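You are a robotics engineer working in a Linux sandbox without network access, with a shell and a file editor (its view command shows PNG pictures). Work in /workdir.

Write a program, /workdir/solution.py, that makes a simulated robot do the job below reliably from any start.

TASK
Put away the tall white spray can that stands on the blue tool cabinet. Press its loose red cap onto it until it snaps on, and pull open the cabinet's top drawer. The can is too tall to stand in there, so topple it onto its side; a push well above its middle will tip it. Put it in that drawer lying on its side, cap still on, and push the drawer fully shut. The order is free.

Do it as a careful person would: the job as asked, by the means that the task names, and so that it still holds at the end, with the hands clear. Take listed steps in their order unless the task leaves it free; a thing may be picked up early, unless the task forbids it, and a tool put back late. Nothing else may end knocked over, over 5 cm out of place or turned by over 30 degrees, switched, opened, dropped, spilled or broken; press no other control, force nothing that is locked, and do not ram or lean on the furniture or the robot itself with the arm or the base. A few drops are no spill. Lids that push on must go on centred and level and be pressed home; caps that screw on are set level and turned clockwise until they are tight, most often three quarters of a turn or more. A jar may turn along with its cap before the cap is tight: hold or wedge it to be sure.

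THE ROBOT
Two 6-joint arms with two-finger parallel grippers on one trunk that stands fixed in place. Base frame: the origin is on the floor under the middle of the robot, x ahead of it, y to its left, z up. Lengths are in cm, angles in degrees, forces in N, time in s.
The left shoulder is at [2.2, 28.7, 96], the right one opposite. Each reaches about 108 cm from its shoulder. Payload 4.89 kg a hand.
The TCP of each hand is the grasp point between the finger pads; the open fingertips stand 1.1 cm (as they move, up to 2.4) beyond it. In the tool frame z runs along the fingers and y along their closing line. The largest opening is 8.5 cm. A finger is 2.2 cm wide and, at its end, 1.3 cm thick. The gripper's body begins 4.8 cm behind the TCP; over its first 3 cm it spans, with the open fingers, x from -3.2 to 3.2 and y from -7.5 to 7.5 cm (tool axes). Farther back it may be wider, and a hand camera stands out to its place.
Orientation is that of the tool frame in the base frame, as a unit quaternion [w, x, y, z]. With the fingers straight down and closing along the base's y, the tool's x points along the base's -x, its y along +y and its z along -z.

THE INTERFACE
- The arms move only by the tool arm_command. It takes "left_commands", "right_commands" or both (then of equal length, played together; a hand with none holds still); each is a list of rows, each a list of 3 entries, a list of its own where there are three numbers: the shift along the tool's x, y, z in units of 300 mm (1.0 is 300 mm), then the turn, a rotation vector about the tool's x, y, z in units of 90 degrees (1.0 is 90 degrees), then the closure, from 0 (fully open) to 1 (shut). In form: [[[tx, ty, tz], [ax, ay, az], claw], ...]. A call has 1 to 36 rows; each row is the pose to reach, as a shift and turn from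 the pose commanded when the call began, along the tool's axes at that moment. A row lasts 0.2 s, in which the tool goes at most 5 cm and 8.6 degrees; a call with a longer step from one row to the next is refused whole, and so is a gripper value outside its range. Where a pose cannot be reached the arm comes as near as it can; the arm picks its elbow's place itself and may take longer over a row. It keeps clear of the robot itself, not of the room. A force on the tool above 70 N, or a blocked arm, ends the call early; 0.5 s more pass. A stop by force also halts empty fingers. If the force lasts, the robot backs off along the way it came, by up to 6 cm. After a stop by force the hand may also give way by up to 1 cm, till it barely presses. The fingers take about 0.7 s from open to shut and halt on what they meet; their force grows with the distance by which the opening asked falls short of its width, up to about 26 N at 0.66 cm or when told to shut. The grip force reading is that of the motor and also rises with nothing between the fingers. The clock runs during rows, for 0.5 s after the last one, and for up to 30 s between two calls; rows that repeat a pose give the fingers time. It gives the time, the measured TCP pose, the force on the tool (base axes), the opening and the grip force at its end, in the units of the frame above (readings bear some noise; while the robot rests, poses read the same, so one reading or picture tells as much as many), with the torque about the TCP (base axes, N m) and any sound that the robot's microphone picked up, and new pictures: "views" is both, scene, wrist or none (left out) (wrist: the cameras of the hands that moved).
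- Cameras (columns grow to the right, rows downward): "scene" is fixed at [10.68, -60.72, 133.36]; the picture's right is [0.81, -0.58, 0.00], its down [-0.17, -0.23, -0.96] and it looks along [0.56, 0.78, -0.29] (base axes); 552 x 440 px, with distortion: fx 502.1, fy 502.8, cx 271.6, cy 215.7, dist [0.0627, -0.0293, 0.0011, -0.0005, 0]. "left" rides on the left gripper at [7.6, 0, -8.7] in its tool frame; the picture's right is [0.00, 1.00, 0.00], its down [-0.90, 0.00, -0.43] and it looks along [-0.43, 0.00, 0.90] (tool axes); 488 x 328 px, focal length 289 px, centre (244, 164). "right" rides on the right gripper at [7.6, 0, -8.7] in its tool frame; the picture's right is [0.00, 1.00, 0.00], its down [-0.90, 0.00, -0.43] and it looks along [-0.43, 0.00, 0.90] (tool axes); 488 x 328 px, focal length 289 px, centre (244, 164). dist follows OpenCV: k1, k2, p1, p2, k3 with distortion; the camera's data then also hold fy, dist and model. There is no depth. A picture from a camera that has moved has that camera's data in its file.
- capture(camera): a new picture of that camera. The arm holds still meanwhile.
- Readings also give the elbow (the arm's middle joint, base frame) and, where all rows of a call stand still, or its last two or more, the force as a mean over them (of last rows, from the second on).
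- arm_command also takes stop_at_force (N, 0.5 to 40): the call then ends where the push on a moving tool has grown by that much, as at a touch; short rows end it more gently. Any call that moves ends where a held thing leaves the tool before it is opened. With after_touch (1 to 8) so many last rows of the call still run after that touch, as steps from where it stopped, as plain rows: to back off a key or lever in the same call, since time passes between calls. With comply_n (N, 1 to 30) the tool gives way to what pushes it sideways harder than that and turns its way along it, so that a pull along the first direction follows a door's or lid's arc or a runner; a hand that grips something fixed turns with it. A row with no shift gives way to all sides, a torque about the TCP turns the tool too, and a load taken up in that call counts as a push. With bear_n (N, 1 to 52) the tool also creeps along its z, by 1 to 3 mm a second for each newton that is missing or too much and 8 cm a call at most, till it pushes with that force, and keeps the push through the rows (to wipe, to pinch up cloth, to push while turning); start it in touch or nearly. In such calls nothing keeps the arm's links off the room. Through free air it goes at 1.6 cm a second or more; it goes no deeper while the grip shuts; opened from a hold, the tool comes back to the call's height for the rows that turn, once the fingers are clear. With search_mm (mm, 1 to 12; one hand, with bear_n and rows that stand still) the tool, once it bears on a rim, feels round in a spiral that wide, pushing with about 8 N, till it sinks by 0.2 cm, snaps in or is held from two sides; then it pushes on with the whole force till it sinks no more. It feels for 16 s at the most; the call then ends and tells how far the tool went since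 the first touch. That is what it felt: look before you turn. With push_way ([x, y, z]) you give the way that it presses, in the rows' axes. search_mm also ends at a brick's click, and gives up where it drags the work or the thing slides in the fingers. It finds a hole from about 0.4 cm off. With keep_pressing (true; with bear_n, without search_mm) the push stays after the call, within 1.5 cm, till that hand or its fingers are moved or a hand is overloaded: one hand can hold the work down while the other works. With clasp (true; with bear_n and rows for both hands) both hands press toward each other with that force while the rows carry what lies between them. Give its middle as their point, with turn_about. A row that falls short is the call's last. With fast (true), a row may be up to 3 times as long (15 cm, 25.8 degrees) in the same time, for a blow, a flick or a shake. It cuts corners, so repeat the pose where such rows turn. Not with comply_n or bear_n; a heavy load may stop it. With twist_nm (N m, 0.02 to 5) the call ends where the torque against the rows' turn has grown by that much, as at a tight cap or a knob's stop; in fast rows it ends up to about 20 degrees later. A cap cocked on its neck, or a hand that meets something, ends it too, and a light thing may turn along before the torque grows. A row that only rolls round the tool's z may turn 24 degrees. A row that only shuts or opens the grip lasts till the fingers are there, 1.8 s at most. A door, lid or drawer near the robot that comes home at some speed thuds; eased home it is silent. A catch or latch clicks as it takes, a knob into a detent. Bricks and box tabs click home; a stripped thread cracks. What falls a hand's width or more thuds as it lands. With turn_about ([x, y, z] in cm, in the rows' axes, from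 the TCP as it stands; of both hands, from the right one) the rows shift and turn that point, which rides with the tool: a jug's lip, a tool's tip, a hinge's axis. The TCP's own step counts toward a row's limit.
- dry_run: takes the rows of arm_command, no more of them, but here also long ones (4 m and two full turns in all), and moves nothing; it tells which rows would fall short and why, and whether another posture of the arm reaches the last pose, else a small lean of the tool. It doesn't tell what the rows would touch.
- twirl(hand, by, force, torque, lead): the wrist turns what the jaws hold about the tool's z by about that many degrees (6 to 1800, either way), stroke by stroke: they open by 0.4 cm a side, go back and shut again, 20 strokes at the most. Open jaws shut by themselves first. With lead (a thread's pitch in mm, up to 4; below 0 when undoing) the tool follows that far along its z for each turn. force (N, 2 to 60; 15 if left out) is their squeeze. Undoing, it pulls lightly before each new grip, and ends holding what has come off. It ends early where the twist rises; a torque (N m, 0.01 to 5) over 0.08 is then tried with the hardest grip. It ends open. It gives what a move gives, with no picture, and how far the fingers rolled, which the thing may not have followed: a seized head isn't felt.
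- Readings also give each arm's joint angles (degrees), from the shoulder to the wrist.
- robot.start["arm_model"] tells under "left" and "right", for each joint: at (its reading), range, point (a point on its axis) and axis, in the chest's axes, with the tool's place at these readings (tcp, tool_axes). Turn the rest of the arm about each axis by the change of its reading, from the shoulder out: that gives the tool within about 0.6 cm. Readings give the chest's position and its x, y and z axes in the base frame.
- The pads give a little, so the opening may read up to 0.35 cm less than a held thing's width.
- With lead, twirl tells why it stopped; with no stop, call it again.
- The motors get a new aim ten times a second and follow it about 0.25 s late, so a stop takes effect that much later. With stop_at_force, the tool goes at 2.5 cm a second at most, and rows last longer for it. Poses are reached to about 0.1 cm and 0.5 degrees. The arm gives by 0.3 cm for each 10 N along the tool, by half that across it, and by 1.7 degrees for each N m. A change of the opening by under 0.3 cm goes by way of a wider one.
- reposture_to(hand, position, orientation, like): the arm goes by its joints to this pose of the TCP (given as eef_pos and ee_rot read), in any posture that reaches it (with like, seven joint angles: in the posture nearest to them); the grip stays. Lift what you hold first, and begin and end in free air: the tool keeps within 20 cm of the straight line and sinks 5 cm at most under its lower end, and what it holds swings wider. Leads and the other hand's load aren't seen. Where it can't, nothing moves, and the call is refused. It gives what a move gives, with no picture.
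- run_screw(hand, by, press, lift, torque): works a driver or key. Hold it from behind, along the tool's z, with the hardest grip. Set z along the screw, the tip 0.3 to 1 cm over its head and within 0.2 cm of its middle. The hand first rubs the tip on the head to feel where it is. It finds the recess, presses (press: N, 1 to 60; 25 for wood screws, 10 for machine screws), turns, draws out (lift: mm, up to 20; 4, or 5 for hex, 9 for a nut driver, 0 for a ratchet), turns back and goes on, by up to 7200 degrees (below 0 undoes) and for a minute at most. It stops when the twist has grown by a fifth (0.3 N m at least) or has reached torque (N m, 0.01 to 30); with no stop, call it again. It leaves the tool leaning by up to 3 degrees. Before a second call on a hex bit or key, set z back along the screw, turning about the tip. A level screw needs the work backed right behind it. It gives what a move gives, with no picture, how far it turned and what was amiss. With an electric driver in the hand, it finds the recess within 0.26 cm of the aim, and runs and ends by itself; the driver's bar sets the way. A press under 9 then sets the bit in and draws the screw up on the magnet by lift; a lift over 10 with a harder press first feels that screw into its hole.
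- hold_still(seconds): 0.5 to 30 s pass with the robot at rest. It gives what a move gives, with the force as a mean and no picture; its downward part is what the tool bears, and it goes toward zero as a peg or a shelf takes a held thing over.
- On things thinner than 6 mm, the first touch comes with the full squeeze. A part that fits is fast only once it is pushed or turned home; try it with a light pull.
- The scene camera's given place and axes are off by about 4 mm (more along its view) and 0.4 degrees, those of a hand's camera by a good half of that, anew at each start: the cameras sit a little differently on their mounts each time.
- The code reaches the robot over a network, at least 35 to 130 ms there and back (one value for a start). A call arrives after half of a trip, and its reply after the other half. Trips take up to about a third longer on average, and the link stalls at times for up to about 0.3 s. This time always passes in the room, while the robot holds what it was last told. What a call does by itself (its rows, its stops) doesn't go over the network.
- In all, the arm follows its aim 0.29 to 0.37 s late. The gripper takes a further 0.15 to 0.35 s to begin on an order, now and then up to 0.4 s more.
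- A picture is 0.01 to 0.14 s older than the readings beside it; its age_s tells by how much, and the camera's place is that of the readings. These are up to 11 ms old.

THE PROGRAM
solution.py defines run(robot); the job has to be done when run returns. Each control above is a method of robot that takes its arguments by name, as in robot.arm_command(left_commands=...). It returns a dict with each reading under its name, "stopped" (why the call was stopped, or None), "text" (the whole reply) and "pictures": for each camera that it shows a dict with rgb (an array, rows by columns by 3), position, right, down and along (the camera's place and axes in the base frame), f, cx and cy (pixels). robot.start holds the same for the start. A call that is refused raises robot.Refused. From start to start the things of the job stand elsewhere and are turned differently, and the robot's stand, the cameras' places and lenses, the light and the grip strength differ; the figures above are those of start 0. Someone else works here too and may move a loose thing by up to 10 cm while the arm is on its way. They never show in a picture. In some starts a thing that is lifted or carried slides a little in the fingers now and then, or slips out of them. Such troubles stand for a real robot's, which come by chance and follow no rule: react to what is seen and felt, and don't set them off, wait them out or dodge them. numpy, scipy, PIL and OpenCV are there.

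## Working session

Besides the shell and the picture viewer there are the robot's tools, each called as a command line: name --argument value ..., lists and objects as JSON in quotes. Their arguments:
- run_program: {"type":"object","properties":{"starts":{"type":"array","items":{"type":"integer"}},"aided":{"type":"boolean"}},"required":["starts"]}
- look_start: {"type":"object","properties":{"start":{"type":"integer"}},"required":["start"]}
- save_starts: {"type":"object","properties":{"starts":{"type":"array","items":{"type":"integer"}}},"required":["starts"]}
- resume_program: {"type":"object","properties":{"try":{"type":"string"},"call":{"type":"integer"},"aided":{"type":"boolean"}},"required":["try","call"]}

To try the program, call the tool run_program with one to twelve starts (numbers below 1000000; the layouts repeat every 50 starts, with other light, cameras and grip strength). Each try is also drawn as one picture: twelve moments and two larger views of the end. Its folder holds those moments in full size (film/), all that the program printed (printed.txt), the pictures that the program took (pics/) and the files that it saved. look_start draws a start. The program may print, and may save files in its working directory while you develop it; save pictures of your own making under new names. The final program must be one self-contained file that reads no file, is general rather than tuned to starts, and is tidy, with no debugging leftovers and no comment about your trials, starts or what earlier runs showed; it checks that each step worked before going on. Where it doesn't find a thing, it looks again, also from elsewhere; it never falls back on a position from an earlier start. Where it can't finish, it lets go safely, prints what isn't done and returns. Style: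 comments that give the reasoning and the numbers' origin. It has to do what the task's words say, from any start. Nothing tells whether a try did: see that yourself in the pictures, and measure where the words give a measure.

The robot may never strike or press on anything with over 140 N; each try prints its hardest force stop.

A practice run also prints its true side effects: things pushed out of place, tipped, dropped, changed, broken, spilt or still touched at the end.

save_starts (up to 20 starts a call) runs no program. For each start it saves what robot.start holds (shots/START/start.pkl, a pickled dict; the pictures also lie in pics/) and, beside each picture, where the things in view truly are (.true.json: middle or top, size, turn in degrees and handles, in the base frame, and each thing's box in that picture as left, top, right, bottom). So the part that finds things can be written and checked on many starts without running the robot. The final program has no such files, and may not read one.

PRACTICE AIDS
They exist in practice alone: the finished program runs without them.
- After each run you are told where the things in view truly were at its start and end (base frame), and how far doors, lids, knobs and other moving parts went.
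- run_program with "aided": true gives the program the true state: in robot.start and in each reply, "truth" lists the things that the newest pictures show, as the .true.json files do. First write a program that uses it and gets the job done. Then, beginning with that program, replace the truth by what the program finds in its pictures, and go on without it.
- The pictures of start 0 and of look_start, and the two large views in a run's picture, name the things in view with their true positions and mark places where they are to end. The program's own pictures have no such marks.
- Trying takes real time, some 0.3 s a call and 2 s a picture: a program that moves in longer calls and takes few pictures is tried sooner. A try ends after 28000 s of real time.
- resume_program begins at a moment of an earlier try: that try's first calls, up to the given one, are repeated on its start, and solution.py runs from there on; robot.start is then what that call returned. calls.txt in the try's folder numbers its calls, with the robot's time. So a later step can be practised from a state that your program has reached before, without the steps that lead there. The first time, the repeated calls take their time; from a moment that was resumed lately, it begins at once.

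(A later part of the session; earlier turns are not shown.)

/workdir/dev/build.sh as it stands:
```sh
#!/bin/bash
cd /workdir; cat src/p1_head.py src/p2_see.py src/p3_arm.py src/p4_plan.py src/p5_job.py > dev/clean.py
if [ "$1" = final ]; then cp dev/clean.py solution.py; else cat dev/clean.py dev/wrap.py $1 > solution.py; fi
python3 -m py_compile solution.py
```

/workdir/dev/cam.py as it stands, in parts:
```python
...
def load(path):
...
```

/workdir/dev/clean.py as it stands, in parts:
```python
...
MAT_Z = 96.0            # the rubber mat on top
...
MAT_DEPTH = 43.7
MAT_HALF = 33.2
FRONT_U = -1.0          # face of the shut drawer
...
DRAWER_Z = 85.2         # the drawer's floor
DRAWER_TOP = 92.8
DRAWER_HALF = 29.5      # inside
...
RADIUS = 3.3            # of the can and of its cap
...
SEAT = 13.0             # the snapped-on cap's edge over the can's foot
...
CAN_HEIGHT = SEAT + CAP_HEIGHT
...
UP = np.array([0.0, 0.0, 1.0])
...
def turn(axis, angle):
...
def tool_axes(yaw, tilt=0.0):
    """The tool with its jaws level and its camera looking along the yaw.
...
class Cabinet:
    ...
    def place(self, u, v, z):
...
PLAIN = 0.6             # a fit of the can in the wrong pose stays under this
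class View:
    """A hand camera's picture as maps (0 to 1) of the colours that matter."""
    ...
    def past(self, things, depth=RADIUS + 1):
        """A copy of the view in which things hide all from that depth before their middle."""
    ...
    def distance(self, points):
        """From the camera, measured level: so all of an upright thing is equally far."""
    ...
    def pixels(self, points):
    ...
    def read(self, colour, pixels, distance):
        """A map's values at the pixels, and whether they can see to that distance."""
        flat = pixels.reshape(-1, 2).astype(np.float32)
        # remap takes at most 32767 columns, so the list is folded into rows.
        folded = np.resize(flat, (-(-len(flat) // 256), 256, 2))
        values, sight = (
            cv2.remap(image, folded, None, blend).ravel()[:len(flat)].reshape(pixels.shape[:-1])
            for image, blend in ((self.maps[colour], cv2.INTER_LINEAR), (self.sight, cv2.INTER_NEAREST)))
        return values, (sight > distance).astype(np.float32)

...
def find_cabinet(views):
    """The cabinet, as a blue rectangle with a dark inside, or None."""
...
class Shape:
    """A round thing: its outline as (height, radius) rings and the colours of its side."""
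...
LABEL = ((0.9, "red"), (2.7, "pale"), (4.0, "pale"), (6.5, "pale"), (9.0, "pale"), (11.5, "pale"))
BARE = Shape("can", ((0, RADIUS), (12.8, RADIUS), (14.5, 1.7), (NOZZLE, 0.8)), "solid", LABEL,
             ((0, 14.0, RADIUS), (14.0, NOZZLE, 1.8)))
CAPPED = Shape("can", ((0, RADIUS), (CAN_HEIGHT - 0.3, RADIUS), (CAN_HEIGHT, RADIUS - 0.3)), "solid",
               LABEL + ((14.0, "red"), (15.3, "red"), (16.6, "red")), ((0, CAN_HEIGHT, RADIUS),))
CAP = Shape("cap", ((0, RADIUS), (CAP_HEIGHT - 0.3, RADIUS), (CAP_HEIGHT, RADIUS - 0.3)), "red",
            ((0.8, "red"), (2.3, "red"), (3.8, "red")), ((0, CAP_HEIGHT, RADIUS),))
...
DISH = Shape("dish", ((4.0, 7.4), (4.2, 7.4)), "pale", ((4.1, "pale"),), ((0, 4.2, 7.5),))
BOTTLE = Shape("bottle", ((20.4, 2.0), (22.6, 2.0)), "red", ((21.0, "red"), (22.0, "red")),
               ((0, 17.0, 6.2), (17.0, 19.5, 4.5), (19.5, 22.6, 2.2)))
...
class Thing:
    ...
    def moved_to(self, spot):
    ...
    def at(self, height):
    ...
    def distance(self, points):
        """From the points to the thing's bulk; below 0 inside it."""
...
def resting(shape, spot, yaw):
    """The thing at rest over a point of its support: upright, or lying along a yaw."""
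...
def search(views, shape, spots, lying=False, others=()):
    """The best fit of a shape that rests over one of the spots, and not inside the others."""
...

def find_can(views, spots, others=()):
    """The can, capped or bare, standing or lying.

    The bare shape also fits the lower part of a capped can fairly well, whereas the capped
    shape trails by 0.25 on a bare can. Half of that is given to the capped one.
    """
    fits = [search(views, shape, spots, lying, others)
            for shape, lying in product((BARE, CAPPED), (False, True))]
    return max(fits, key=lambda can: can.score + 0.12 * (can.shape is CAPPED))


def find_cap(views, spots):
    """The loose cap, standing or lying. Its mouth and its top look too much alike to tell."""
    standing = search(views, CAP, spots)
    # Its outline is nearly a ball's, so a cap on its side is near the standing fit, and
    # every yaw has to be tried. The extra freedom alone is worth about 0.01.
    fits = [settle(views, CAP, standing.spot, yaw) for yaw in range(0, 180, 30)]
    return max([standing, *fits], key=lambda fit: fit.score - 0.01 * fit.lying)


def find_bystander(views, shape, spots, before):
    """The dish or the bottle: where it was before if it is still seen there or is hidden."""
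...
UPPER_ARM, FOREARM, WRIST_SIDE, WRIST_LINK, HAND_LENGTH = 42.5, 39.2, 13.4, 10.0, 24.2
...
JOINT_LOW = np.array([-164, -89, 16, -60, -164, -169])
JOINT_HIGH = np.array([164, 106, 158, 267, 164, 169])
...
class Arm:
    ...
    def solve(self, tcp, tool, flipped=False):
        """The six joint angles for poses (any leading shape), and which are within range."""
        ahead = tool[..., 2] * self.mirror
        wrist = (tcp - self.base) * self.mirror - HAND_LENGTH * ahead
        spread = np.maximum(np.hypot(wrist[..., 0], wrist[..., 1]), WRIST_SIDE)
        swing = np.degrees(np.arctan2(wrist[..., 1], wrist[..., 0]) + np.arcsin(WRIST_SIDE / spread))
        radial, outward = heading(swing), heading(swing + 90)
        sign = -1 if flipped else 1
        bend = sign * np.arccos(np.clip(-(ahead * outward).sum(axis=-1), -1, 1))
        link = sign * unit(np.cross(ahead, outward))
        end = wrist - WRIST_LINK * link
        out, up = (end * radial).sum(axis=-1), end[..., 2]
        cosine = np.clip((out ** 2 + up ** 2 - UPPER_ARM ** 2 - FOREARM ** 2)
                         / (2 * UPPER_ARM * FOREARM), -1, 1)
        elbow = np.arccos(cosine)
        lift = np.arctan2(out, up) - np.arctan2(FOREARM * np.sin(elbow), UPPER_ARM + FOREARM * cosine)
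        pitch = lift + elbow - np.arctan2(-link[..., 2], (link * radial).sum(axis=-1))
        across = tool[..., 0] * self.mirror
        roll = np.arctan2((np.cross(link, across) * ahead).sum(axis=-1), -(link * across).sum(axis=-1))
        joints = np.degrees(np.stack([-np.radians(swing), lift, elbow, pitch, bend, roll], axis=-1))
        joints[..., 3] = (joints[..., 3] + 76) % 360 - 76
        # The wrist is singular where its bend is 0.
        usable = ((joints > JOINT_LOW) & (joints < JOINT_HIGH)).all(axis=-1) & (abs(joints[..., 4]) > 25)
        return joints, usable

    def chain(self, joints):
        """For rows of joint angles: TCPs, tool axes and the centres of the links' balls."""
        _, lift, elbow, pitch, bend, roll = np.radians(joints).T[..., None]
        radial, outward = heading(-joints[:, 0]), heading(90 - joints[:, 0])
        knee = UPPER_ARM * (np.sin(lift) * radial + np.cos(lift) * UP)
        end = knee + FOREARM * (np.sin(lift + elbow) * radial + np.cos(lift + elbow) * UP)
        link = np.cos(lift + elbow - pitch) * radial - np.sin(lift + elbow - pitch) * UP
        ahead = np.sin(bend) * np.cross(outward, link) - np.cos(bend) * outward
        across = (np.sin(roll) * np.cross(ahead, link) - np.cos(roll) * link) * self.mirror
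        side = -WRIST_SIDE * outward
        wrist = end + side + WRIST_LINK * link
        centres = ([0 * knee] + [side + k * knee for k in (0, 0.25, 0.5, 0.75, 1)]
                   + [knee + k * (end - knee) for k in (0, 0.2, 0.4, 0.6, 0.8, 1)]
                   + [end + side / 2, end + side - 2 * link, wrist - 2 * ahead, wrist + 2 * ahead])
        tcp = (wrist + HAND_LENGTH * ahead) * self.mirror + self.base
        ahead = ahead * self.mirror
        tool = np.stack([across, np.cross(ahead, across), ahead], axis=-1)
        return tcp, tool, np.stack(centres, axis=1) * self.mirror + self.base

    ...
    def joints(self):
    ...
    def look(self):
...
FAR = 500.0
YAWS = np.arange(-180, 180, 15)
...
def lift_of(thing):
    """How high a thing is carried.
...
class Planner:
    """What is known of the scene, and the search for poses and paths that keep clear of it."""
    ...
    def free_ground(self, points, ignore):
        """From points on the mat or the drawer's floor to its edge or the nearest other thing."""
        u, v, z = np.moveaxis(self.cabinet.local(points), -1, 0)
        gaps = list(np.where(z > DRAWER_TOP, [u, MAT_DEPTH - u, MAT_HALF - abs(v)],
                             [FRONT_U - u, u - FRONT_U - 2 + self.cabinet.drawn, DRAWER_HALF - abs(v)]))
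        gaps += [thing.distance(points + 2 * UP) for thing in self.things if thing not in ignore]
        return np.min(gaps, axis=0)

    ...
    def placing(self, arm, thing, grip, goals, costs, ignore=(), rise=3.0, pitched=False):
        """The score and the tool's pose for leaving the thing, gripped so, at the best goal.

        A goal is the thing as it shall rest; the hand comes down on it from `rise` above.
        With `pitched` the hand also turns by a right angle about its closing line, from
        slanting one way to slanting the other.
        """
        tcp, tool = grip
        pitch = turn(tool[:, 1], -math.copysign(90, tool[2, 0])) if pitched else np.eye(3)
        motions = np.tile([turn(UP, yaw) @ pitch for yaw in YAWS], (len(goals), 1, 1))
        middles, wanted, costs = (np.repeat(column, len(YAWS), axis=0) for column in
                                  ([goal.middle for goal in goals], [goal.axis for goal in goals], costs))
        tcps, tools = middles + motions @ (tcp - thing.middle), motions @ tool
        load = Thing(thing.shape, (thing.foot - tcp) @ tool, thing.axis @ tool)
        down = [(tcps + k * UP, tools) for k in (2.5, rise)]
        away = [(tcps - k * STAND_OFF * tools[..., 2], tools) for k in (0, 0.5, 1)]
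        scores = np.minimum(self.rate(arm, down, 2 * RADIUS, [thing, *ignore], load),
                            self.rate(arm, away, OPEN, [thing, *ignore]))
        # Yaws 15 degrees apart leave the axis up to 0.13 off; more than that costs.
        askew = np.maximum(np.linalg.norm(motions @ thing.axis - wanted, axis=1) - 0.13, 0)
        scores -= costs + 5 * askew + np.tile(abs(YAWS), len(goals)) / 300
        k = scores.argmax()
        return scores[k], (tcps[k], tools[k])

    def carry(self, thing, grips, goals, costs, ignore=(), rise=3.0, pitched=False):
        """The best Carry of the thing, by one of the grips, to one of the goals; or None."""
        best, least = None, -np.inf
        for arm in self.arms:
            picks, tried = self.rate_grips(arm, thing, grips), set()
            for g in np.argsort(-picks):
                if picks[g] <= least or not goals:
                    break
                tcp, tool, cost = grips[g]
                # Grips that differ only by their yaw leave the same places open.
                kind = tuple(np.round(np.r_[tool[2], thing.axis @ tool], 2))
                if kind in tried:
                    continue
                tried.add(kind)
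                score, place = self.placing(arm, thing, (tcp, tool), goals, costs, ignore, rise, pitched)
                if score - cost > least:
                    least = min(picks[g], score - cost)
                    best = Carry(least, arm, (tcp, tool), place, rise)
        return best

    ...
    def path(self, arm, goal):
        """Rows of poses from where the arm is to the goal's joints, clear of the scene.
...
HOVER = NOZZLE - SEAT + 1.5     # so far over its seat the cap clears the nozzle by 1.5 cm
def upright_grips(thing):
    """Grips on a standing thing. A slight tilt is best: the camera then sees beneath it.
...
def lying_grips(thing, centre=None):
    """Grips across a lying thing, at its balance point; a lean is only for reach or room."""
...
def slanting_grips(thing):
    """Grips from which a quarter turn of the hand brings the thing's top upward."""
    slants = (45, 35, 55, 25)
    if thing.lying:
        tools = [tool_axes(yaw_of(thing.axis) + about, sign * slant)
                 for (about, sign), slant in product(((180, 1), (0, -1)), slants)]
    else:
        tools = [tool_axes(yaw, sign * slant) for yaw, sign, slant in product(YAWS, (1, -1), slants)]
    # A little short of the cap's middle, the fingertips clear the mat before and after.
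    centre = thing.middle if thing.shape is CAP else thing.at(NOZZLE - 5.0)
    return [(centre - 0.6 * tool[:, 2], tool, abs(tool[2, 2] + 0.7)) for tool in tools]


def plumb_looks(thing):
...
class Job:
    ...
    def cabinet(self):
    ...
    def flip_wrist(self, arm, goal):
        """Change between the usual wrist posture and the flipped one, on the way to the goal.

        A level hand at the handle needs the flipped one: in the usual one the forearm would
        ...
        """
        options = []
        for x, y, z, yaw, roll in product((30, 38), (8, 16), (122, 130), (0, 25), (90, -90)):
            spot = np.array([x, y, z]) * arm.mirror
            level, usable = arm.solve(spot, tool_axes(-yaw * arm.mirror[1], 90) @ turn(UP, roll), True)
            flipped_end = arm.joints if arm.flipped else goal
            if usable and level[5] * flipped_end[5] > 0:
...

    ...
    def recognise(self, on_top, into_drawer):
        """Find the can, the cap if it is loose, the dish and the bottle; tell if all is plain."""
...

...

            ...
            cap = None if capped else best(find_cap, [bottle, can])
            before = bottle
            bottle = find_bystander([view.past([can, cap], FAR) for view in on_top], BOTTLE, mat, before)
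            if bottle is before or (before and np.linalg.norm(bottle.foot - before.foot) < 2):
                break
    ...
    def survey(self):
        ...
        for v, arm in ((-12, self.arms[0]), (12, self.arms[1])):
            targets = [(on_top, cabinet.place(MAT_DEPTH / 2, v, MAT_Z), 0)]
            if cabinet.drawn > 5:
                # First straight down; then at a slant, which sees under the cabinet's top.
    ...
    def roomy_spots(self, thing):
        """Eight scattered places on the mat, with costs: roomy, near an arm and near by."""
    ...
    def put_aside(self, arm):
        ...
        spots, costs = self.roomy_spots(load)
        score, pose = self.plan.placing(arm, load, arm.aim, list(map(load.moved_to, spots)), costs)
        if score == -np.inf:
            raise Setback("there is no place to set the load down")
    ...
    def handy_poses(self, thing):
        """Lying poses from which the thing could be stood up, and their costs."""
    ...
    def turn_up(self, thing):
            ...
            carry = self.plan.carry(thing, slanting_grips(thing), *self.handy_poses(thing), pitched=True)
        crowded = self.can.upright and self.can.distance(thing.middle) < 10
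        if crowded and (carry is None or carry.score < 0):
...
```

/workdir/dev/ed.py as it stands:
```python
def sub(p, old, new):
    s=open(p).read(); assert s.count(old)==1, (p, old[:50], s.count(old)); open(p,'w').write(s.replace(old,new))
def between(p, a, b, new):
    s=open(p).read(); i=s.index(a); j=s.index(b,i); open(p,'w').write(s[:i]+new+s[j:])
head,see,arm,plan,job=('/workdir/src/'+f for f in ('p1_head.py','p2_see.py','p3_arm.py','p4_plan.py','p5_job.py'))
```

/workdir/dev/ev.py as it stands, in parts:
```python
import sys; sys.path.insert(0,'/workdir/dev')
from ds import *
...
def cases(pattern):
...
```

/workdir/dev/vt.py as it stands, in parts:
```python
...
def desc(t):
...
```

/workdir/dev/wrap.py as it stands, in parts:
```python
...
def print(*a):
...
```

```bash
cd /workdir && python3 - <<'E'
import sys; sys.path.insert(0,'/workdir/dev')
from ed import *
between(see,'def find_can','def find_cap','''def find_can(views, spots, others=()):
    """The can, capped or bare, standing or lying."""
    fits = [search(views, shape, spots, lying, others)
            for shape, lying in product((BARE, CAPPED), (False, True))]
    best = max(fits, key=lambda can: can.score)
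    # The bare shape also fits the lower part of a capped can fairly well, whereas the capped
    # shape trails by 0.25 on a bare can. Half of that is given to a capped fit in that place.
    alike = [can for can in fits if np.linalg.norm(can.middle - best.middle) < 4]
    return max(alike, key=lambda can: can.score + 0.12 * (can.shape is CAPPED))


''')
sub(job,'''            targets = [(on_top, cabinet.place(MAT_DEPTH / 2, v, MAT_Z), 0)]
''','''            # A doubtful can is looked at itself; else each arm takes its half of the mat.
            doubtful = self.can and self.can.score <= PLAIN and not self.can.in_drawer
            spot = self.can.middle if doubtful else cabinet.place(MAT_DEPTH / 2, v, MAT_Z)
            targets = [(on_top, spot, 0)]
''')
E
dev/build.sh && cat > dev/ev2.py <<'E'
import sys; sys.path.insert(0,'/workdir/dev')
from ev import *
def two(c):
    n,P0,Ps,i,centre,capped=c
    cab=find_cabinet([View(*p) for p in P0]); vs=[View(*p) for p in Ps]
    job=Job.__new__(Job); job.plan=Planner([]); job.plan.cabinet=cab
    job.recognise(vs,[]); f=job.can
    ok=f is not None and (f.shape is CAPPED)==capped and np.linalg.norm(f.at(8.1)-centre)<1.5
    return n,i,ok,desc(f),f.score if f else 0
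if __name__=='__main__':
    R=Pool(2).map(two,[c for c in cases(sys.argv[1]) if c[3]>0])
    print(len(R),'bad:',[r[:2]+(r[3],) for r in R if not r[2]])
    print('true low',[(r[0][4:],r[1],r[3]) for r in sorted([r for r in R if r[2]],key=lambda r:r[4])[:8]])
E
time OMP_NUM_THREADS=1 timeout 570 python3 dev/ev2.py '04[013]*'
```

```text
real	9m30.046s
user	0m0.857s
sys	0m0.873s
```

```bash
cd /workdir && pkill -f ev2.py; nproc; (OMP_NUM_THREADS=1 OPENBLAS_NUM_THREADS=1 python3 - <<'E'
import sys,time; sys.path.insert(0,'/workdir/dev')
from ev2 import *
cv2.setNumThreads(1)
C=[c for c in cases('04[013]*') if c[3]>0]
print(len(C),flush=True)
R=[]
for c in C:
    t=time.time(); r=two(c); R.append(r)
    if not r[2] or r[4]<0.66: print(r,round(time.time()-t),flush=True)
print('done',len(R),sum(r[2] for r in R))
E
) > /tmp/ev2.txt 2>&1; cat /tmp/ev2.txt
```

```text
2
Still running in the background as job /tmp/bash_jobs.1000/8951f56e68e2 (pid 2265).
```

```bash
cat /tmp/ev2.txt; top -bn1 | head -12
```

```text
104
('040_start102', 12, np.False_, 'CAPPED[73.8, -2.8, 99.3]ax[0.97, -0.24, 0.0]s0.56', np.float32(0.56360143)) 11
('041_start114', 3, np.True_, 'BARE[84.7, 11.7, 104.1]s0.64', np.float32(0.636858)) 16
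('041_start121', 11, False, 'BARE[80.1, 10.7, 104.1]s0.79', np.float32(0.79112303)) 17
('041_start125', 16, np.False_, 'CAPPED[76.2, 0.4, 99.3]ax[0.97, 0.22, 0.0]s0.69', np.float32(0.69058233)) 8
('043_start128', 3, np.True_, 'BARE[85.5, 0.4, 104.1]s0.55', np.float32(0.5512816)) 16
('043_start128', 9, False, 'BARE[85.5, 0.4, 104.1]s0.55', np.float32(0.55302167)) 18
('043_start128', 23, False, 'BARE[71.2, 7.5, 104.1]s0.85', np.float32(0.8477932)) 14
('043_start129', 12, False, 'BARE[72.1, -4.9, 104.1]s0.83', np.float32(0.83264387)) 9
('043_start130', 12, False, 'BARE[64.1, 6.9, 104.1]s0.82', np.float32(0.81628734)) 13
('043_start131', 12, False, 'BARE[53.5, 6.3, 104.1]s0.82', np.float32(0.819445)) 14
top - 17:53:53 up  1:20,  0 users,  load average: 1.02, 1.10, 1.31
Tasks: 75 total, 2 running, 73 sleep, 0 d-sleep, 0 stopped, 0 zombie
%Cpu(s): 51.0 us,  2.0 sy,  0.0 ni, 38.8 id,  2.0 wa,  0.0 hi,  0.0 si,  6.1 st 
MiB Mem :   3987.3 total,   3376.2 free,    517.8 used,    319.0 buff/cache     
MiB Swap:      0.0 total,      0.0 free,      0.0 used.   3469.5 avail Mem 

  PID USER      PR  NI    VIRT    RES    SHR S  %CPU  %MEM     TIME+ COMMAND
 2269 agent     20   0  539352 237696  49412 R  95.0   5.8  19:31.67 python3.13
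    1 root      10 -10   67168  12508   9632 S   0.0   0.3   0:35.23 process_a+
    2 root      20   0       0      0      0 S   0.0   0.0   0:00.00 kthreadd
    3 root      20   0       0      0      0 S   0.0   0.0   0:00.00 pool_work+
    4 root       0 -20       0      0      0 I   0.0   0.0   0:00.00 kworker/R+
```

```bash
cd /workdir && grep -A14 'pushed over' runs/041_start125/log.txt | cut -c1-170 | sed 's/DISH.*//'; grep -B2 -A22 'pushed over' runs/040_start102/log.txt | cut -c1-170| sed 's/DISH.*//'; tail -2 /tmp/ev2.txt
```

```text
>>> The can is pushed over.
94 r12 [38.3, -29.9, 137.3]      
95 capture right v16 
96 capture left v17 
    recognise True CAPPED[75.1, 0.1, 99.3]ax[0.98, 0.21, 0.0]s0.76 
    carry 1.5 right pick [74.1 -0.1 98.7] z[ 0.  0. -1.] place [46.4  0.7 87.9] z[ 0.  0. -1.] 
98 r14 [73.7, -0.2, 107.2]      
99 r1 [74.2, -0.0, 107.8]      
100 capture right v18 
    find_again CAPPED[75.1, 0.1, 99.3]ax[0.98, 0.21, 0.0]s0.76 -> CAPPED[75.2, 0.2, 99.3]ax[0.98, 0.22, 0.0]s0.91 
101 r1 [74.2, 0.0, 107.8]      
102 r9 [74.3, 0.2, 98.8]    6  
103 r1 [74.3, 0.2, 98.8]  w6.5    
104 r4 [74.3, 0.1, 103.9]  w6.5    can[74.0, 0.0, 104.4]t90 lid[81.0, 1.6, 104.4]t90
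    path 10 rows, top 105.2 
69 r21 [67.2, -3.4, 112.9]  w2.5  8 ['heard: thud'] can[71.3, -2.6, 99.3]t90 lid[78.4, -4.3, 99.3]t90
70 r1 [67.3, -3.3, 115.8]  w2.5    
>>> The can is pushed over.
72 r11 [38.5, -29.8, 137.1]      
73 capture right v12 
74 capture left v13 
    recognise False CAPPED[73.8, -2.8, 99.3]ax[0.97, -0.24, 0.0]s0.56 
76 r8 [40.5, -3.1, 124.2]      
77 r1 [40.9, -2.9, 124.0]      
78 capture right v14 
80 r8 [38.0, -30.0, 136.7]      
    find_can CAPPED[55.6, -30.2, 88.5]ax[0.21, 0.98, 0.0]s0.14 
    recognise False CAPPED[73.8, -2.8, 99.3]ax[0.97, -0.24, 0.0]s0.56 
82 r8 [63.5, -14.8, 128.9]      
83 capture right v15 
85 r8 [38.0, -30.0, 136.8]      
    find_can CAPPED[55.6, -30.2, 88.5]ax[0.21, 0.98, 0.0]s0.14 
    recognise True CAPPED[72.3, -2.4, 99.3]ax[0.97, -0.23, 0.0]s0.75 
    carry 1.5 right pick [71.3 -2.2 98.7] z[ 0.  0. -1.] place [41.6 -2.  87.9] z[ 0.  0. -1.] 
87 r18 [71.4, -2.1, 107.5]      
88 capture right v16 
    find_again CAPPED[72.3, -2.4, 99.3]ax[0.97, -0.23, 0.0]s0.75 -> CAPPED[71.4, -2.7, 99.3]ax[0.98, -0.21, 0.0]s0.81 
89 r1 [70.5, -2.5, 107.6]      
90 r9 [70.5, -2.4, 98.8]    6  
91 r1 [70.5, -2.4, 98.7]  w6.6    
('043_start130', 12, False, 'BARE[64.1, 6.9, 104.1]s0.82', np.float32(0.81628734)) 13
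('043_start131', 12, False, 'BARE[53.5, 6.3, 104.1]s0.82', np.float32(0.819445)) 14
```

```bash
cd /workdir && tail -1 /tmp/ev2.txt; awk 'length>100 {print FILENAME":"FNR": "length}' src/*.py | wc -l; awk 'length>104 {print FILENAME":"FNR": "length": "$0}' src/*.py; python3 - <<'E'
import ast,re,collections
s=open('/workdir/dev/clean.py').read(); t=ast.parse(s)
names=collections.Counter(re.findall(r'[A-Za-z_]\w*',s))
defs=[n.name for n in ast.walk(t) if isinstance(n,(ast.FunctionDef,ast.ClassDef))]
defs+=[n.id for n in ast.walk(t) if isinstance(n,ast.Name) and isinstance(n.ctx,ast.Store)]
defs+=[n.attr for n in ast.walk(t) if isinstance(n,ast.Attribute) and isinstance(n.ctx,ast.Store)]
print(sorted({d for d in defs if names[d]<2}))
for f in ast.walk(t):
    if isinstance(f,ast.FunctionDef):
        st={n.id for n in ast.walk(f) if isinstance(n,ast.Name) and isinstance(n.ctx,ast.Store)}|{a.arg for a in f.args.args}
        ld={n.id for n in ast.walk(f) if isinstance(n,ast.Name) and isinstance(n.ctx,ast.Load)}
        u=st-ld-{'_','self'}
        if u: print(f.name,u)
E
```

```text
('043_start131', 12, False, 'BARE[53.5, 6.3, 104.1]s0.82', np.float32(0.819445)) 14
20
src/p2_see.py:70: 105:             for image, blend in ((self.maps[colour], cv2.INTER_LINEAR), (self.sight, cv2.INTER_NEAREST)))
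src/p3_arm.py:69: 105:         usable = ((joints > JOINT_LOW) & (joints < JOINT_HIGH)).all(axis=-1) & (abs(joints[..., 4]) > 25)
src/p4_plan.py:153: 106:                                   ([goal.middle for goal in goals], [goal.axis for goal in goals], costs))
src/p4_plan.py:180: 105:                 score, place = self.placing(arm, thing, (tcp, tool), goals, costs, ignore, rise, pitched)
src/p5_job.py:169: 105:             bottle = find_bystander([view.past([can, cap], FAR) for view in on_top], BOTTLE, mat, before)
src/p5_job.py:384: 105:             carry = self.plan.carry(thing, slanting_grips(thing), *self.handy_poses(thing), pitched=True)
src/p5_job.py:429: 105:         tools = np.array([tool_axes(cabinet.yaw + yaw, 90) @ turn(UP, roll) for _, yaw, roll in choices])
src/p5_job.py:589: 106:         carry = self.plan.carry(can, lying_grips(can), goals, costs, rise=MAT_Z - DRAWER_Z + lift_of(can))
src/p5_job.py:613: 108:             stages = [(p, tools) for p in (starts + 8 * UP, starts, (starts + ends) / 2, ends - 3 * inward)]
['run']
```

```bash
cd /workdir && awk 'length>100 {print FILENAME":"FNR": "$0}' src/*.py; tail -1 /tmp/ev2.txt
```

```text
src/p2_see.py:70:             for image, blend in ((self.maps[colour], cv2.INTER_LINEAR), (self.sight, cv2.INTER_NEAREST)))
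src/p2_see.py:161: CAPPED = Shape("can", ((0, RADIUS), (CAN_HEIGHT - 0.3, RADIUS), (CAN_HEIGHT, RADIUS - 0.3)), "solid",
src/p3_arm.py:52:         swing = np.degrees(np.arctan2(wrist[..., 1], wrist[..., 0]) + np.arcsin(WRIST_SIDE / spread))
src/p3_arm.py:62:         lift = np.arctan2(out, up) - np.arctan2(FOREARM * np.sin(elbow), UPPER_ARM + FOREARM * cosine)
src/p3_arm.py:65:         roll = np.arctan2((np.cross(link, across) * ahead).sum(axis=-1), -(link * across).sum(axis=-1))
src/p3_arm.py:69:         usable = ((joints > JOINT_LOW) & (joints < JOINT_HIGH)).all(axis=-1) & (abs(joints[..., 4]) > 25)
src/p4_plan.py:122:                              [FRONT_U - u, u - FRONT_U - 2 + self.cabinet.drawn, DRAWER_HALF - abs(v)]))
src/p4_plan.py:153:                                   ([goal.middle for goal in goals], [goal.axis for goal in goals], costs))
src/p4_plan.py:180:                 score, place = self.placing(arm, thing, (tcp, tool), goals, costs, ignore, rise, pitched)
src/p4_plan.py:209:         for arm, (about, tilt) in product(self.arms, ((0, 0), (0, 15), (0, 30), (180, 0), (180, -15))):
src/p5_job.py:36:         tools = [tool_axes(yaw, sign * slant) for yaw, sign, slant in product(YAWS, (1, -1), slants)]
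src/p5_job.py:108:             level, usable = arm.solve(spot, tool_axes(-yaw * arm.mirror[1], 90) @ turn(UP, roll), True)
src/p5_job.py:169:             bottle = find_bystander([view.past([can, cap], FAR) for view in on_top], BOTTLE, mat, before)
src/p5_job.py:204:         return arm.look().past(t for t in self.plan.things if t is not thing and t.shape is not DISH)
src/p5_job.py:327:         carry = self.plan.carry(thing, upright_grips(thing), list(map(thing.moved_to, spots)), costs)
src/p5_job.py:384:             carry = self.plan.carry(thing, slanting_grips(thing), *self.handy_poses(thing), pitched=True)
src/p5_job.py:429:         tools = np.array([tool_axes(cabinet.yaw + yaw, 90) @ turn(UP, roll) for _, yaw, roll in choices])
src/p5_job.py:472:             return plan.carry(cap, upright_grips(cap), [cap.moved_to(can.at(SEAT))], [0], [can], HOVER)
src/p5_job.py:589:         carry = self.plan.carry(can, lying_grips(can), goals, costs, rise=MAT_Z - DRAWER_Z + lift_of(can))
src/p5_job.py:613:             stages = [(p, tools) for p in (starts + 8 * UP, starts, (starts + ends) / 2, ends - 3 * inward)]
('043_start132', 23, np.True_, 'CAPPED[82.3, 1.7, 99.3]ax[1.0, 0.04, 0.0]s0.62', np.float32(0.62243223)) 14
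```

```bash
cd /workdir && cp -r src dev/src_v4 && python3 - <<'E'
import sys; sys.path.insert(0,'/workdir/dev')
from ed import *
between(see,'        values, sight = (','        return values, (sight','''        values = cv2.remap(self.maps[colour], folded, None, cv2.INTER_LINEAR)
        sight = cv2.remap(self.sight, folded, None, cv2.INTER_NEAREST)
        values, sight = (a.ravel()[:len(flat)].reshape(pixels.shape[:-1]) for a in (values, sight))
''')
between(see,'CAPPED = Shape','CAP = Shape("cap"','''CAPPED = Shape("can", ((0, RADIUS), (CAN_HEIGHT - 0.3, RADIUS), (CAN_HEIGHT, RADIUS - 0.3)),
               "solid", LABEL + ((14.0, "red"), (15.3, "red"), (16.6, "red")),
               ((0, CAN_HEIGHT, RADIUS),))
''')
sub(arm,'''np.arctan2(wrist[..., 1], wrist[..., 0]) + np.arcsin(WRIST_SIDE / spread))''','''np.arctan2(wrist[..., 1], wrist[..., 0])
                           + np.arcsin(WRIST_SIDE / spread))''')
sub(arm,'''lift = np.arctan2(out, up) - np.arctan2(FOREARM * np.sin(elbow), UPPER_ARM + FOREARM * cosine)''','''lift = (np.arctan2(out, up)
                - np.arctan2(FOREARM * np.sin(elbow), UPPER_ARM + FOREARM * cosine))''')
sub(arm,'''ahead).sum(axis=-1), -(link * across).sum(axis=-1))''','''ahead).sum(axis=-1),
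                          -(link * across).sum(axis=-1))''')
between(arm,'        # The wrist is singular','    def chain','''        usable = ((joints > JOINT_LOW) & (joints < JOINT_HIGH)).all(axis=-1)
        return joints, usable & (abs(joints[..., 4]) > 25)      # the wrist is singular at 0

''')
between(plan,'        gaps = list(np.where(z > DRAWER_TOP','        gaps += [thing.distance(points + 2','''        on_mat = [u, MAT_DEPTH - u, MAT_HALF - abs(v)]
        in_drawer = [FRONT_U - u, u - FRONT_U - 2 + self.cabinet.drawn, DRAWER_HALF - abs(v)]
        gaps = list(np.where(z > DRAWER_TOP, on_mat, in_drawer))
''')
between(plan,'        middles, wanted, costs = (np.repeat','        tcps, tools = middles','''        middles = np.repeat([goal.middle for goal in goals], len(YAWS), axis=0)
        wanted = np.repeat([goal.axis for goal in goals], len(YAWS), axis=0)
''')
sub(plan,'''scores -= costs + 5 * askew + np.tile(abs(YAWS), len(goals)) / 300''','''scores -= 5 * askew + np.add.outer(costs, abs(YAWS) / 300).ravel()''')
sub(plan,'''self.placing(arm, thing, (tcp, tool), goals, costs, ignore, rise, pitched)''','''self.placing(arm, thing, (tcp, tool), goals, costs,
                                            ignore, rise, pitched)''')
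sub(plan,'''        for arm, (about, tilt) in product(self.arms, ((0, 0), (0, 15), (0, 30), (180, 0), (180, -15))):
''','''        attitudes = ((0, 0), (0, 15), (0, 30), (180, 0), (180, -15))
        for arm, (about, tilt) in product(self.arms, attitudes):
''')
sub(job,'''        tools = [tool_axes(yaw, sign * slant) for yaw, sign''','''        tools = [tool_axes(yaw, sign * slant)
                 for yaw, sign''')
sub(job,'''            spot = np.array([x, y, z]) * arm.mirror
            level, usable = arm.solve(spot, tool_axes(-yaw * arm.mirror[1], 90) @ turn(UP, roll), True)
''','''            tool = tool_axes(-yaw * arm.mirror[1], 90) @ turn(UP, roll)
            level, usable = arm.solve(np.array([x, y, z]) * arm.mirror, tool, flipped=True)
''')
sub(job,'''            before = bottle
            bottle = find_bystander([view.past([can, cap], FAR) for view in on_top], BOTTLE, mat, before)
''','''            before, masked = bottle, [view.past([can, cap], FAR) for view in on_top]
            bottle = find_bystander(masked, BOTTLE, mat, before)
''')
sub(job,'''        return arm.look().past(t for t in self.plan.things if t is not thing and t.shape is not DISH)
''','''        others = [t for t in self.plan.things if t is not thing and t.shape is not DISH]
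        return arm.look().past(others)
''')
sub(job,'''        carry = self.plan.carry(thing, upright_grips(thing), list(map(thing.moved_to, spots)), costs)
''','''        goals = [thing.moved_to(spot) for spot in spots]
        carry = self.plan.carry(thing, upright_grips(thing), goals, costs)
''')
sub(job,'''        score, pose = self.plan.placing(arm, load, arm.aim, list(map(load.moved_to, spots)), costs)
''','''        goals = [load.moved_to(spot) for spot in spots]
        score, pose = self.plan.placing(arm, load, arm.aim, goals, costs)
''')
between(job,'''        if thing.lying:
            spots, costs = self.roomy_spots(thing)''','''        crowded = ''','''        if thing.lying:
            spots, costs = self.roomy_spots(thing)
            goals = [resting(thing.shape, spot, None) for spot in spots]
        else:
            goals, costs = self.handy_poses(thing)
        carry = self.plan.carry(thing, slanting_grips(thing), goals, costs, pitched=True)
        if carry is None and thing.lying:
            # Where a slanting hand has no room, a plumb one first lays it another way.
            carry = self.plan.carry(thing, lying_grips(thing), *self.handy_poses(thing))
''')
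sub(job,'''@ turn(UP, roll) for _, yaw, roll in choices])''','''@ turn(UP, roll)
                          for _, yaw, roll in choices])''')
sub(job,'''            return plan.carry(cap, upright_grips(cap), [cap.moved_to(can.at(SEAT))], [0], [can], HOVER)
''','''            seated = cap.moved_to(can.at(SEAT))
            return plan.carry(cap, upright_grips(cap), [seated], [0], ignore=[can], rise=HOVER)
''')
sub(job,'''        carry = self.plan.carry(can, lying_grips(can), goals, costs, rise=MAT_Z - DRAWER_Z + lift_of(can))
''','''        rise = MAT_Z - DRAWER_Z + lift_of(can)
        carry = self.plan.carry(can, lying_grips(can), goals, costs, rise=rise)
''')
sub(job,'''        for arm in self.arms:
            stages = [(p, tools) for p in (starts + 8 * UP, starts, (starts + ends) / 2, ends - 3 * inward)]
''','''        stations = (starts + 8 * UP, starts, (starts + ends) / 2, ends - 3 * inward)
        stages = [(tcps, tools) for tcps in stations]
        for arm in self.arms:
''')
E
dev/build.sh; awk 'length>100 {print FILENAME":"FNR": "$0}' src/*.py; wc -l dev/clean.py; tail -2 /tmp/ev2.txt
```

```text
1812 dev/clean.py
('043_start132', 11, False, 'BARE[72.7, 0.6, 104.1]s0.79', np.float32(0.7918968)) 16
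('043_start132', 23, np.True_, 'CAPPED[82.3, 1.7, 99.3]ax[1.0, 0.04, 0.0]s0.62', np.float32(0.62243223)) 14
```

run_program --starts '[178]' --aided true

```text
start 178: the program ran to its end; ended at 406 s after 146 calls; force stops 0; side effects: none; picture: runs/044_start178/film.png
truly, at the start (base frame, cm): penetrating oil can middle [85.6, 0.1, 104.1], turned 143.0 degrees; top tool cabinet drawer middle [61.5, 2.0, 87.2], slid to 0.0 (shut 0.0, open 37.5); lid middle [72.5, -6.0, 98.3], turned 90.0 degrees
truly, at the end (base frame, cm): top tool cabinet drawer middle [61.5, 2.0, 87.2], slid to -0.0 (shut 0.0, open 37.5)
truly, parts that move: top tool cabinet drawer slides from 0 (shut) to 375 (open) mm: 0 at the start, 0 to 258.8 on the way, -0 at the end; second tool cabinet drawer slides from 0 (shut) to 375 (open) mm: 0 at the start, 0 to 0 on the way, 0 at the end; third tool cabinet drawer slides from 0 (shut) to 375 (open) mm: 0 at the start, 0 to 0 on the way, 0 at the end; fourth tool cabinet drawer slides from 0 (shut) to 375 (open) mm: 0 at the start, 0 to 0 on the way, 0 at the end
```

```bash
cd /workdir && tail -3 /tmp/ev2.txt; python3 dev/chk.py '044*'; grep -E 'recognise|>>>' runs/044_start178/log.txt | sed 's/DISH.*//' | cut -c1-150
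```

```text
('043_start133', 12, False, 'BARE[62.9, 11.8, 104.1]s0.79', np.float32(0.7895286)) 15
('025_start6', 3, np.True_, 'BARE[88.3, 9.5, 104.1]s0.56', np.float32(0.56462)) 15
done 104 94
178 OmCTLS stc gap 7.2 t90 z88.5 F5  miss6
    recognise False BARE[85.1, 0.2, 104.1]s0.59 CAP[72.1, -5.9, 98.3]s0.83 
>>> The drawer is open by 26 cm.
    recognise False BARE[85.3, 0.2, 104.1]s0.51 CAP[72.1, -6.1, 98.3]s0.81 
    recognise False BARE[85.3, 0.2, 104.1]s0.51 CAP[72.1, -6.1, 98.3]s0.81 
    recognise False BARE[85.4, 0.3, 104.1]s0.53 CAP[72.2, -5.8, 98.3]s0.84 
    recognise False BARE[85.4, 0.3, 104.1]s0.53 CAP[72.2, -5.8, 98.3]s0.84 
    recognise False BARE[85.4, 0.2, 104.1]s0.56 CAP[72.3, -5.9, 98.3]s0.83 
>>> The can is moved to a place with more room.
    recognise True BARE[70.9, 6.9, 104.1]s0.79 CAP[72.1, -6.1, 98.3]s0.82 
>>> The cap is snapped on.
    recognise True CAPPED[70.9, 7.1, 104.8]s0.81 
>>> The can is pushed over.
    recognise True CAPPED[68.5, -3.0, 99.3]ax[-0.21, -0.98, 0.0]s0.73 
>>> The can lies in the drawer with its cap on.
>>> The drawer is shut.
>>> The can is put away.
```

run_program --starts '[134,135,136,137,138,139,156,163,174]' --aided true

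```text
start 134: the program ran to its end; ended at 254 s after 104 calls; force stops 0; side effects: none; picture: runs/045_start134/film.png
truly, at the start (base frame, cm): penetrating oil can middle [72.4, -10.1, 104.1], turned -32.0 degrees; top tool cabinet drawer middle [66.5, 2.0, 87.2], slid to 0.0 (shut 0.0, open 37.5); lid middle [70.4, 15.2, 117.5], turned -78.0 degrees; motor oil bottle middle [70.4, 15.2, 107.1], turned -78.0 degrees; lid middle [60.0, -13.8, 98.3], turned 90.0 degrees
truly, at the end (base frame, cm): penetrating oil can middle [67.7, 1.0, 88.5], turned -1.0 degrees; top tool cabinet drawer middle [66.5, 2.0, 87.2], slid to -0.0 (shut 0.0, open 37.5); lid middle [70.4, 15.2, 117.5], turned -78.0 degrees
truly, parts that move: top tool cabinet drawer slides from 0 (shut) to 375 (open) mm: 0 at the start, 0 to 261.3 on the way, -0 at the end; second tool cabinet drawer slides from 0 (shut) to 375 (open) mm: 0 at the start, 0 to 0 on the way, 0 at the end; third tool cabinet drawer slides from 0 (shut) to 375 (open) mm: 0 at the start, 0 to 0 on the way, 0 at the end; fourth tool cabinet drawer slides from 0 (shut) to 375 (open) mm: 0 at the start, 0 to 0 on the way, 0 at the end

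start 135: the program ran to its end; ended at 309 s after 127 calls; force stops 0; side effects: none; picture: runs/045_start135/film.png
truly, at the start (base frame, cm): penetrating oil can middle [64.5, 20.3, 104.1], turned -132.0 degrees; top tool cabinet drawer middle [71.5, 7.0, 87.2], slid to 0.0 (shut 0.0, open 37.5); lid middle [75.4, 21.2, 117.5], turned -78.0 degrees; motor oil bottle middle [75.4, 21.2, 107.1], turned -78.0 degrees; lid middle [65.0, -7.8, 98.3], turned 90.0 degrees
truly, at the end (base frame, cm): penetrating oil can middle [73.1, 8.0, 88.5], turned 175.0 degrees; top tool cabinet drawer middle [71.5, 7.0, 87.2], slid to -0.0 (shut 0.0, open 37.5); lid middle [75.4, 21.2, 117.5], turned -78.0 degrees
truly, parts that move: top tool cabinet drawer slides from 0 (shut) to 375 (open) mm: 0 at the start, 0 to 261 on the way, -0 at the end; second tool cabinet drawer slides from 0 (shut) to 375 (open) mm: 0 at the start, 0 to 0 on the way, 0 at the end; third tool cabinet drawer slides from 0 (shut) to 375 (open) mm: 0 at the start, 0 to 0 on the way, 0 at the end; fourth tool cabinet drawer slides from 0 (shut) to 375 (open) mm: 0 at the start, 0 to 0 on the way, 0 at the end

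start 136: the program ran to its end; ended at 258 s after 105 calls; force stops 0; side effects: none; picture: runs/045_start136/film.png
truly, at the start (base frame, cm): penetrating oil can middle [66.3, -5.1, 104.1], turned -169.0 degrees; top tool cabinet drawer middle [61.5, 7.0, 87.2], slid to 0.0 (shut 0.0, open 37.5); lid middle [65.4, 20.3, 117.5], turned -78.0 degrees; motor oil bottle middle [65.4, 20.3, 107.1], turned -78.0 degrees; lid middle [55.0, -8.7, 98.3], turned 90.0 degrees; steel parts dish middle [65.4, -20.7, 98.1], turned -90.0 degrees
truly, at the end (base frame, cm): top tool cabinet drawer middle [61.5, 7.0, 87.2], slid to -0.0 (shut 0.0, open 37.5); lid middle [65.4, 20.3, 117.5], turned -78.0 degrees; motor oil bottle middle [65.4, 20.3, 107.1], turned -78.0 degrees
truly, parts that move: top tool cabinet drawer slides from 0 (shut) to 375 (open) mm: 0 at the start, 0 to 256.8 on the way, -0 at the end; second tool cabinet drawer slides from 0 (shut) to 375 (open) mm: 0 at the start, 0 to 0 on the way, 0 at the end; third tool cabinet drawer slides from 0 (shut) to 375 (open) mm: 0 at the start, 0 to 0 on the way, 0 at the end; fourth tool cabinet drawer slides from 0 (shut) to 375 (open) mm: 0 at the start, 0 to 0 on the way, 0 at the end

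start 137: the program ran to its end; ended at 327 s after 127 calls; force stops 0; side effects: none; picture: runs/045_start137/film.png
truly, at the start (base frame, cm): penetrating oil can middle [68.1, 14.8, 104.1], turned 166.0 degrees; top tool cabinet drawer middle [61.5, 7.0, 87.2], slid to 0.0 (shut 0.0, open 37.5); lid middle [61.8, -1.0, 98.3], turned 90.0 degrees; lid middle [72.2, 28.0, 117.5], turned -78.0 degrees; steel parts dish middle [72.2, -13.0, 98.1], turned -90.0 degrees
truly, at the end (base frame, cm): top tool cabinet drawer middle [61.5, 7.0, 87.2], slid to -0.0 (shut 0.0, open 37.5); lid middle [72.2, 28.0, 117.5], turned -78.0 degrees
truly, parts that move: top tool cabinet drawer slides from 0 (shut) to 375 (open) mm: 0 at the start, 0 to 258.8 on the way, -0 at the end; second tool cabinet drawer slides from 0 (shut) to 375 (open) mm: 0 at the start, 0 to 0 on the way, 0 at the end; third tool cabinet drawer slides from 0 (shut) to 375 (open) mm: 0 at the start, 0 to 0 on the way, 0 at the end; fourth tool cabinet drawer slides from 0 (shut) to 375 (open) mm: 0 at the start, 0 to 0 on the way, 0 at the end

start 138: the program ran to its end; ended at 391 s after 144 calls; force stops 0; side effects: none; picture: runs/045_start138/film.png
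truly, at the start (base frame, cm): penetrating oil can middle [81.6, -4.2, 104.1], turned -133.0 degrees; top tool cabinet drawer middle [61.5, -3.0, 87.2], slid to 0.0 (shut 0.0, open 37.5); lid middle [79.3, 18.0, 117.5], turned -78.0 degrees; motor oil bottle middle [79.3, 18.0, 107.1], turned -78.0 degrees; lid middle [68.9, -11.0, 98.3], turned 90.0 degrees
truly, at the end (base frame, cm): penetrating oil can middle [57.7, -2.0, 88.5], turned 171.0 degrees; top tool cabinet drawer middle [61.5, -3.0, 87.2], slid to -0.0 (shut 0.0, open 37.5)
truly, parts that move: top tool cabinet drawer slides from 0 (shut) to 375 (open) mm: 0 at the start, 0 to 263.2 on the way, -0 at the end; second tool cabinet drawer slides from 0 (shut) to 375 (open) mm: 0 at the start, 0 to 0 on the way, 0 at the end; third tool cabinet drawer slides from 0 (shut) to 375 (open) mm: 0 at the start, 0 to 0 on the way, 0 at the end; fourth tool cabinet drawer slides from 0 (shut) to 375 (open) mm: 0 at the start, 0 to 0 on the way, 0 at the end
Setback: the load has slipped out of the fingers

start 139: the program ran to its end; ended at 270 s after 104 calls; force stops 0; side effects: none; picture: runs/045_start139/film.png
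truly, at the start (base frame, cm): penetrating oil can middle [63.7, 11.4, 104.1], turned -20.0 degrees; top tool cabinet drawer middle [61.5, 2.0, 87.2], slid to 0.0 (shut 0.0, open 37.5); lid middle [77.4, 23.0, 117.5], turned -78.0 degrees; lid middle [67.0, -6.0, 98.3], turned 90.0 degrees; motor oil bottle middle [77.4, 23.0, 107.1], turned -78.0 degrees
truly, at the end (base frame, cm): top tool cabinet drawer middle [61.5, 2.0, 87.2], slid to -0.0 (shut 0.0, open 37.5); lid middle [77.4, 23.0, 117.5], turned -78.0 degrees
truly, parts that move: top tool cabinet drawer slides from 0 (shut) to 375 (open) mm: 0 at the start, 0 to 259.1 on the way, -0 at the end; second tool cabinet drawer slides from 0 (shut) to 375 (open) mm: 0 at the start, 0 to 0 on the way, 0 at the end; third tool cabinet drawer slides from 0 (shut) to 375 (open) mm: 0 at the start, 0 to 0 on the way, 0 at the end; fourth tool cabinet drawer slides from 0 (shut) to 375 (open) mm: 0 at the start, 0 to 0 on the way, 0 at the end

start 156: the program ran to its end; ended at 329 s after 126 calls; force stops 0; side effects: none; picture: runs/045_start156/film.png
truly, at the start (base frame, cm): penetrating oil can middle [88.6, 9.6, 104.1], turned 94.0 degrees; top tool cabinet drawer middle [66.5, 2.0, 87.2], slid to 0.0 (shut 0.0, open 37.5)
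truly, at the end (base frame, cm): top tool cabinet drawer middle [66.5, 2.0, 87.2], slid to -0.0 (shut 0.0, open 37.5)
truly, parts that move: top tool cabinet drawer slides from 0 (shut) to 375 (open) mm: 0 at the start, 0 to 258.7 on the way, -0 at the end; second tool cabinet drawer slides from 0 (shut) to 375 (open) mm: 0 at the start, 0 to 0 on the way, 0 at the end; third tool cabinet drawer slides from 0 (shut) to 375 (open) mm: 0 at the start, 0 to 0 on the way, 0 at the end; fourth tool cabinet drawer slides from 0 (shut) to 375 (open) mm: 0 at the start, 0 to 0 on the way, 0 at the end

start 163: the program ran to its end; ended at 325 s after 130 calls; force stops 0; side effects: none; picture: runs/045_start163/film.png
truly, at the start (base frame, cm): penetrating oil can middle [74.7, 8.9, 104.1], turned 92.0 degrees; top tool cabinet drawer middle [61.5, 2.0, 87.2], slid to 0.0 (shut 0.0, open 37.5); lid middle [65.4, 19.4, 117.5], turned -78.0 degrees; motor oil bottle middle [65.4, 19.4, 107.1], turned -78.0 degrees; lid middle [55.0, -9.6, 98.3], turned 90.0 degrees; steel parts dish middle [65.4, -21.6, 98.1], turned -90.0 degrees
truly, at the end (base frame, cm): penetrating oil can middle [63.4, 3.7, 88.5], turned -6.0 degrees; top tool cabinet drawer middle [61.5, 2.0, 87.2], slid to -0.0 (shut 0.0, open 37.5); lid middle [65.4, 19.4, 117.5], turned -78.0 degrees; motor oil bottle middle [65.4, 19.4, 107.1], turned -78.0 degrees
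truly, parts that move: top tool cabinet drawer slides from 0 (shut) to 375 (open) mm: 0 at the start, 0 to 259.4 on the way, -0 at the end; second tool cabinet drawer slides from 0 (shut) to 375 (open) mm: 0 at the start, 0 to 0 on the way, 0 at the end; third tool cabinet drawer slides from 0 (shut) to 375 (open) mm: 0 at the start, 0 to 0 on the way, 0 at the end; fourth tool cabinet drawer slides from 0 (shut) to 375 (open) mm: 0 at the start, 0 to 0 on the way, 0 at the end

start 174: the program ran to its end; ended at 297 s after 127 calls; force stops 0; side effects: none; picture: runs/045_start174/film.png
truly, at the start (base frame, cm): penetrating oil can middle [87.9, 3.8, 104.1], turned -140.0 degrees; top tool cabinet drawer middle [71.5, 7.0, 87.2], slid to 0.0 (shut 0.0, open 37.5); lid middle [65.0, -4.6, 98.3], turned 90.0 degrees; lid middle [75.4, 24.4, 117.5], turned -78.0 degrees
truly, at the end (base frame, cm): top tool cabinet drawer middle [71.5, 7.0, 87.2], slid to -0.0 (shut 0.0, open 37.5); lid middle [75.4, 24.4, 117.5], turned -78.0 degrees
truly, parts that move: top tool cabinet drawer slides from 0 (shut) to 375 (open) mm: 0 at the start, 0 to 259 on the way, -0 at the end; second tool cabinet drawer slides from 0 (shut) to 375 (open) mm: 0 at the start, 0 to 0 on the way, 0 at the end; third tool cabinet drawer slides from 0 (shut) to 375 (open) mm: 0 at the start, 0 to 0 on the way, 0 at the end; fourth tool cabinet drawer slides from 0 (shut) to 375 (open) mm: 0 at the start, 0 to 0 on the way, 0 at the end
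```

```bash
cd /workdir && python3 dev/chk.py '045*'; dev/build.sh final; tail -5 runs/045_start174/calls.txt | cut -c1-220; grep -c heard runs/045_start174/calls.txt; ls runs/045_start174/pics | tail -4; grep -n -i -E 'start[s ]|trial|earlier|debug|run[s ]' solution.py | grep -E '#|"""' 
```

```text
134 OCTLS sc gap 7.4 t90 z88.5 F6  
135 OmCTLS sc gap 7.2 t90 z88.5 F5  
136 OCTLS sc gap 7.2 t90 z88.5 F6  
137 OmCTLS stc gap 7.2 t90 z88.5 F5  
138 OmCT!S sttc gap 7.2 t90 z88.5 F21  miss3
139 OCTLS stc gap 7.2 t90 z88.5 F7  
156 OmCTLS sc gap 7.2 t90 z88.5 F11  miss1
163 OmCTLS sc gap 7.2 t90 z88.5 F9  
174 OmCTLS stc gap 7.2 t90 z88.5 F5  
123 292.0 s dry_run
124 294.1 s arm_command
125 294.2 s capture
126 294.4 s dry_run
127 296.8 s arm_command
0
139_right.json
139_right.png
151_left.json
151_left.png
1079:    """The TCP for the last look, at the start of the push and at its end."""
1716:        # The drawer runs at under 4 N and draws itself in over the last 1.5 cm.
```

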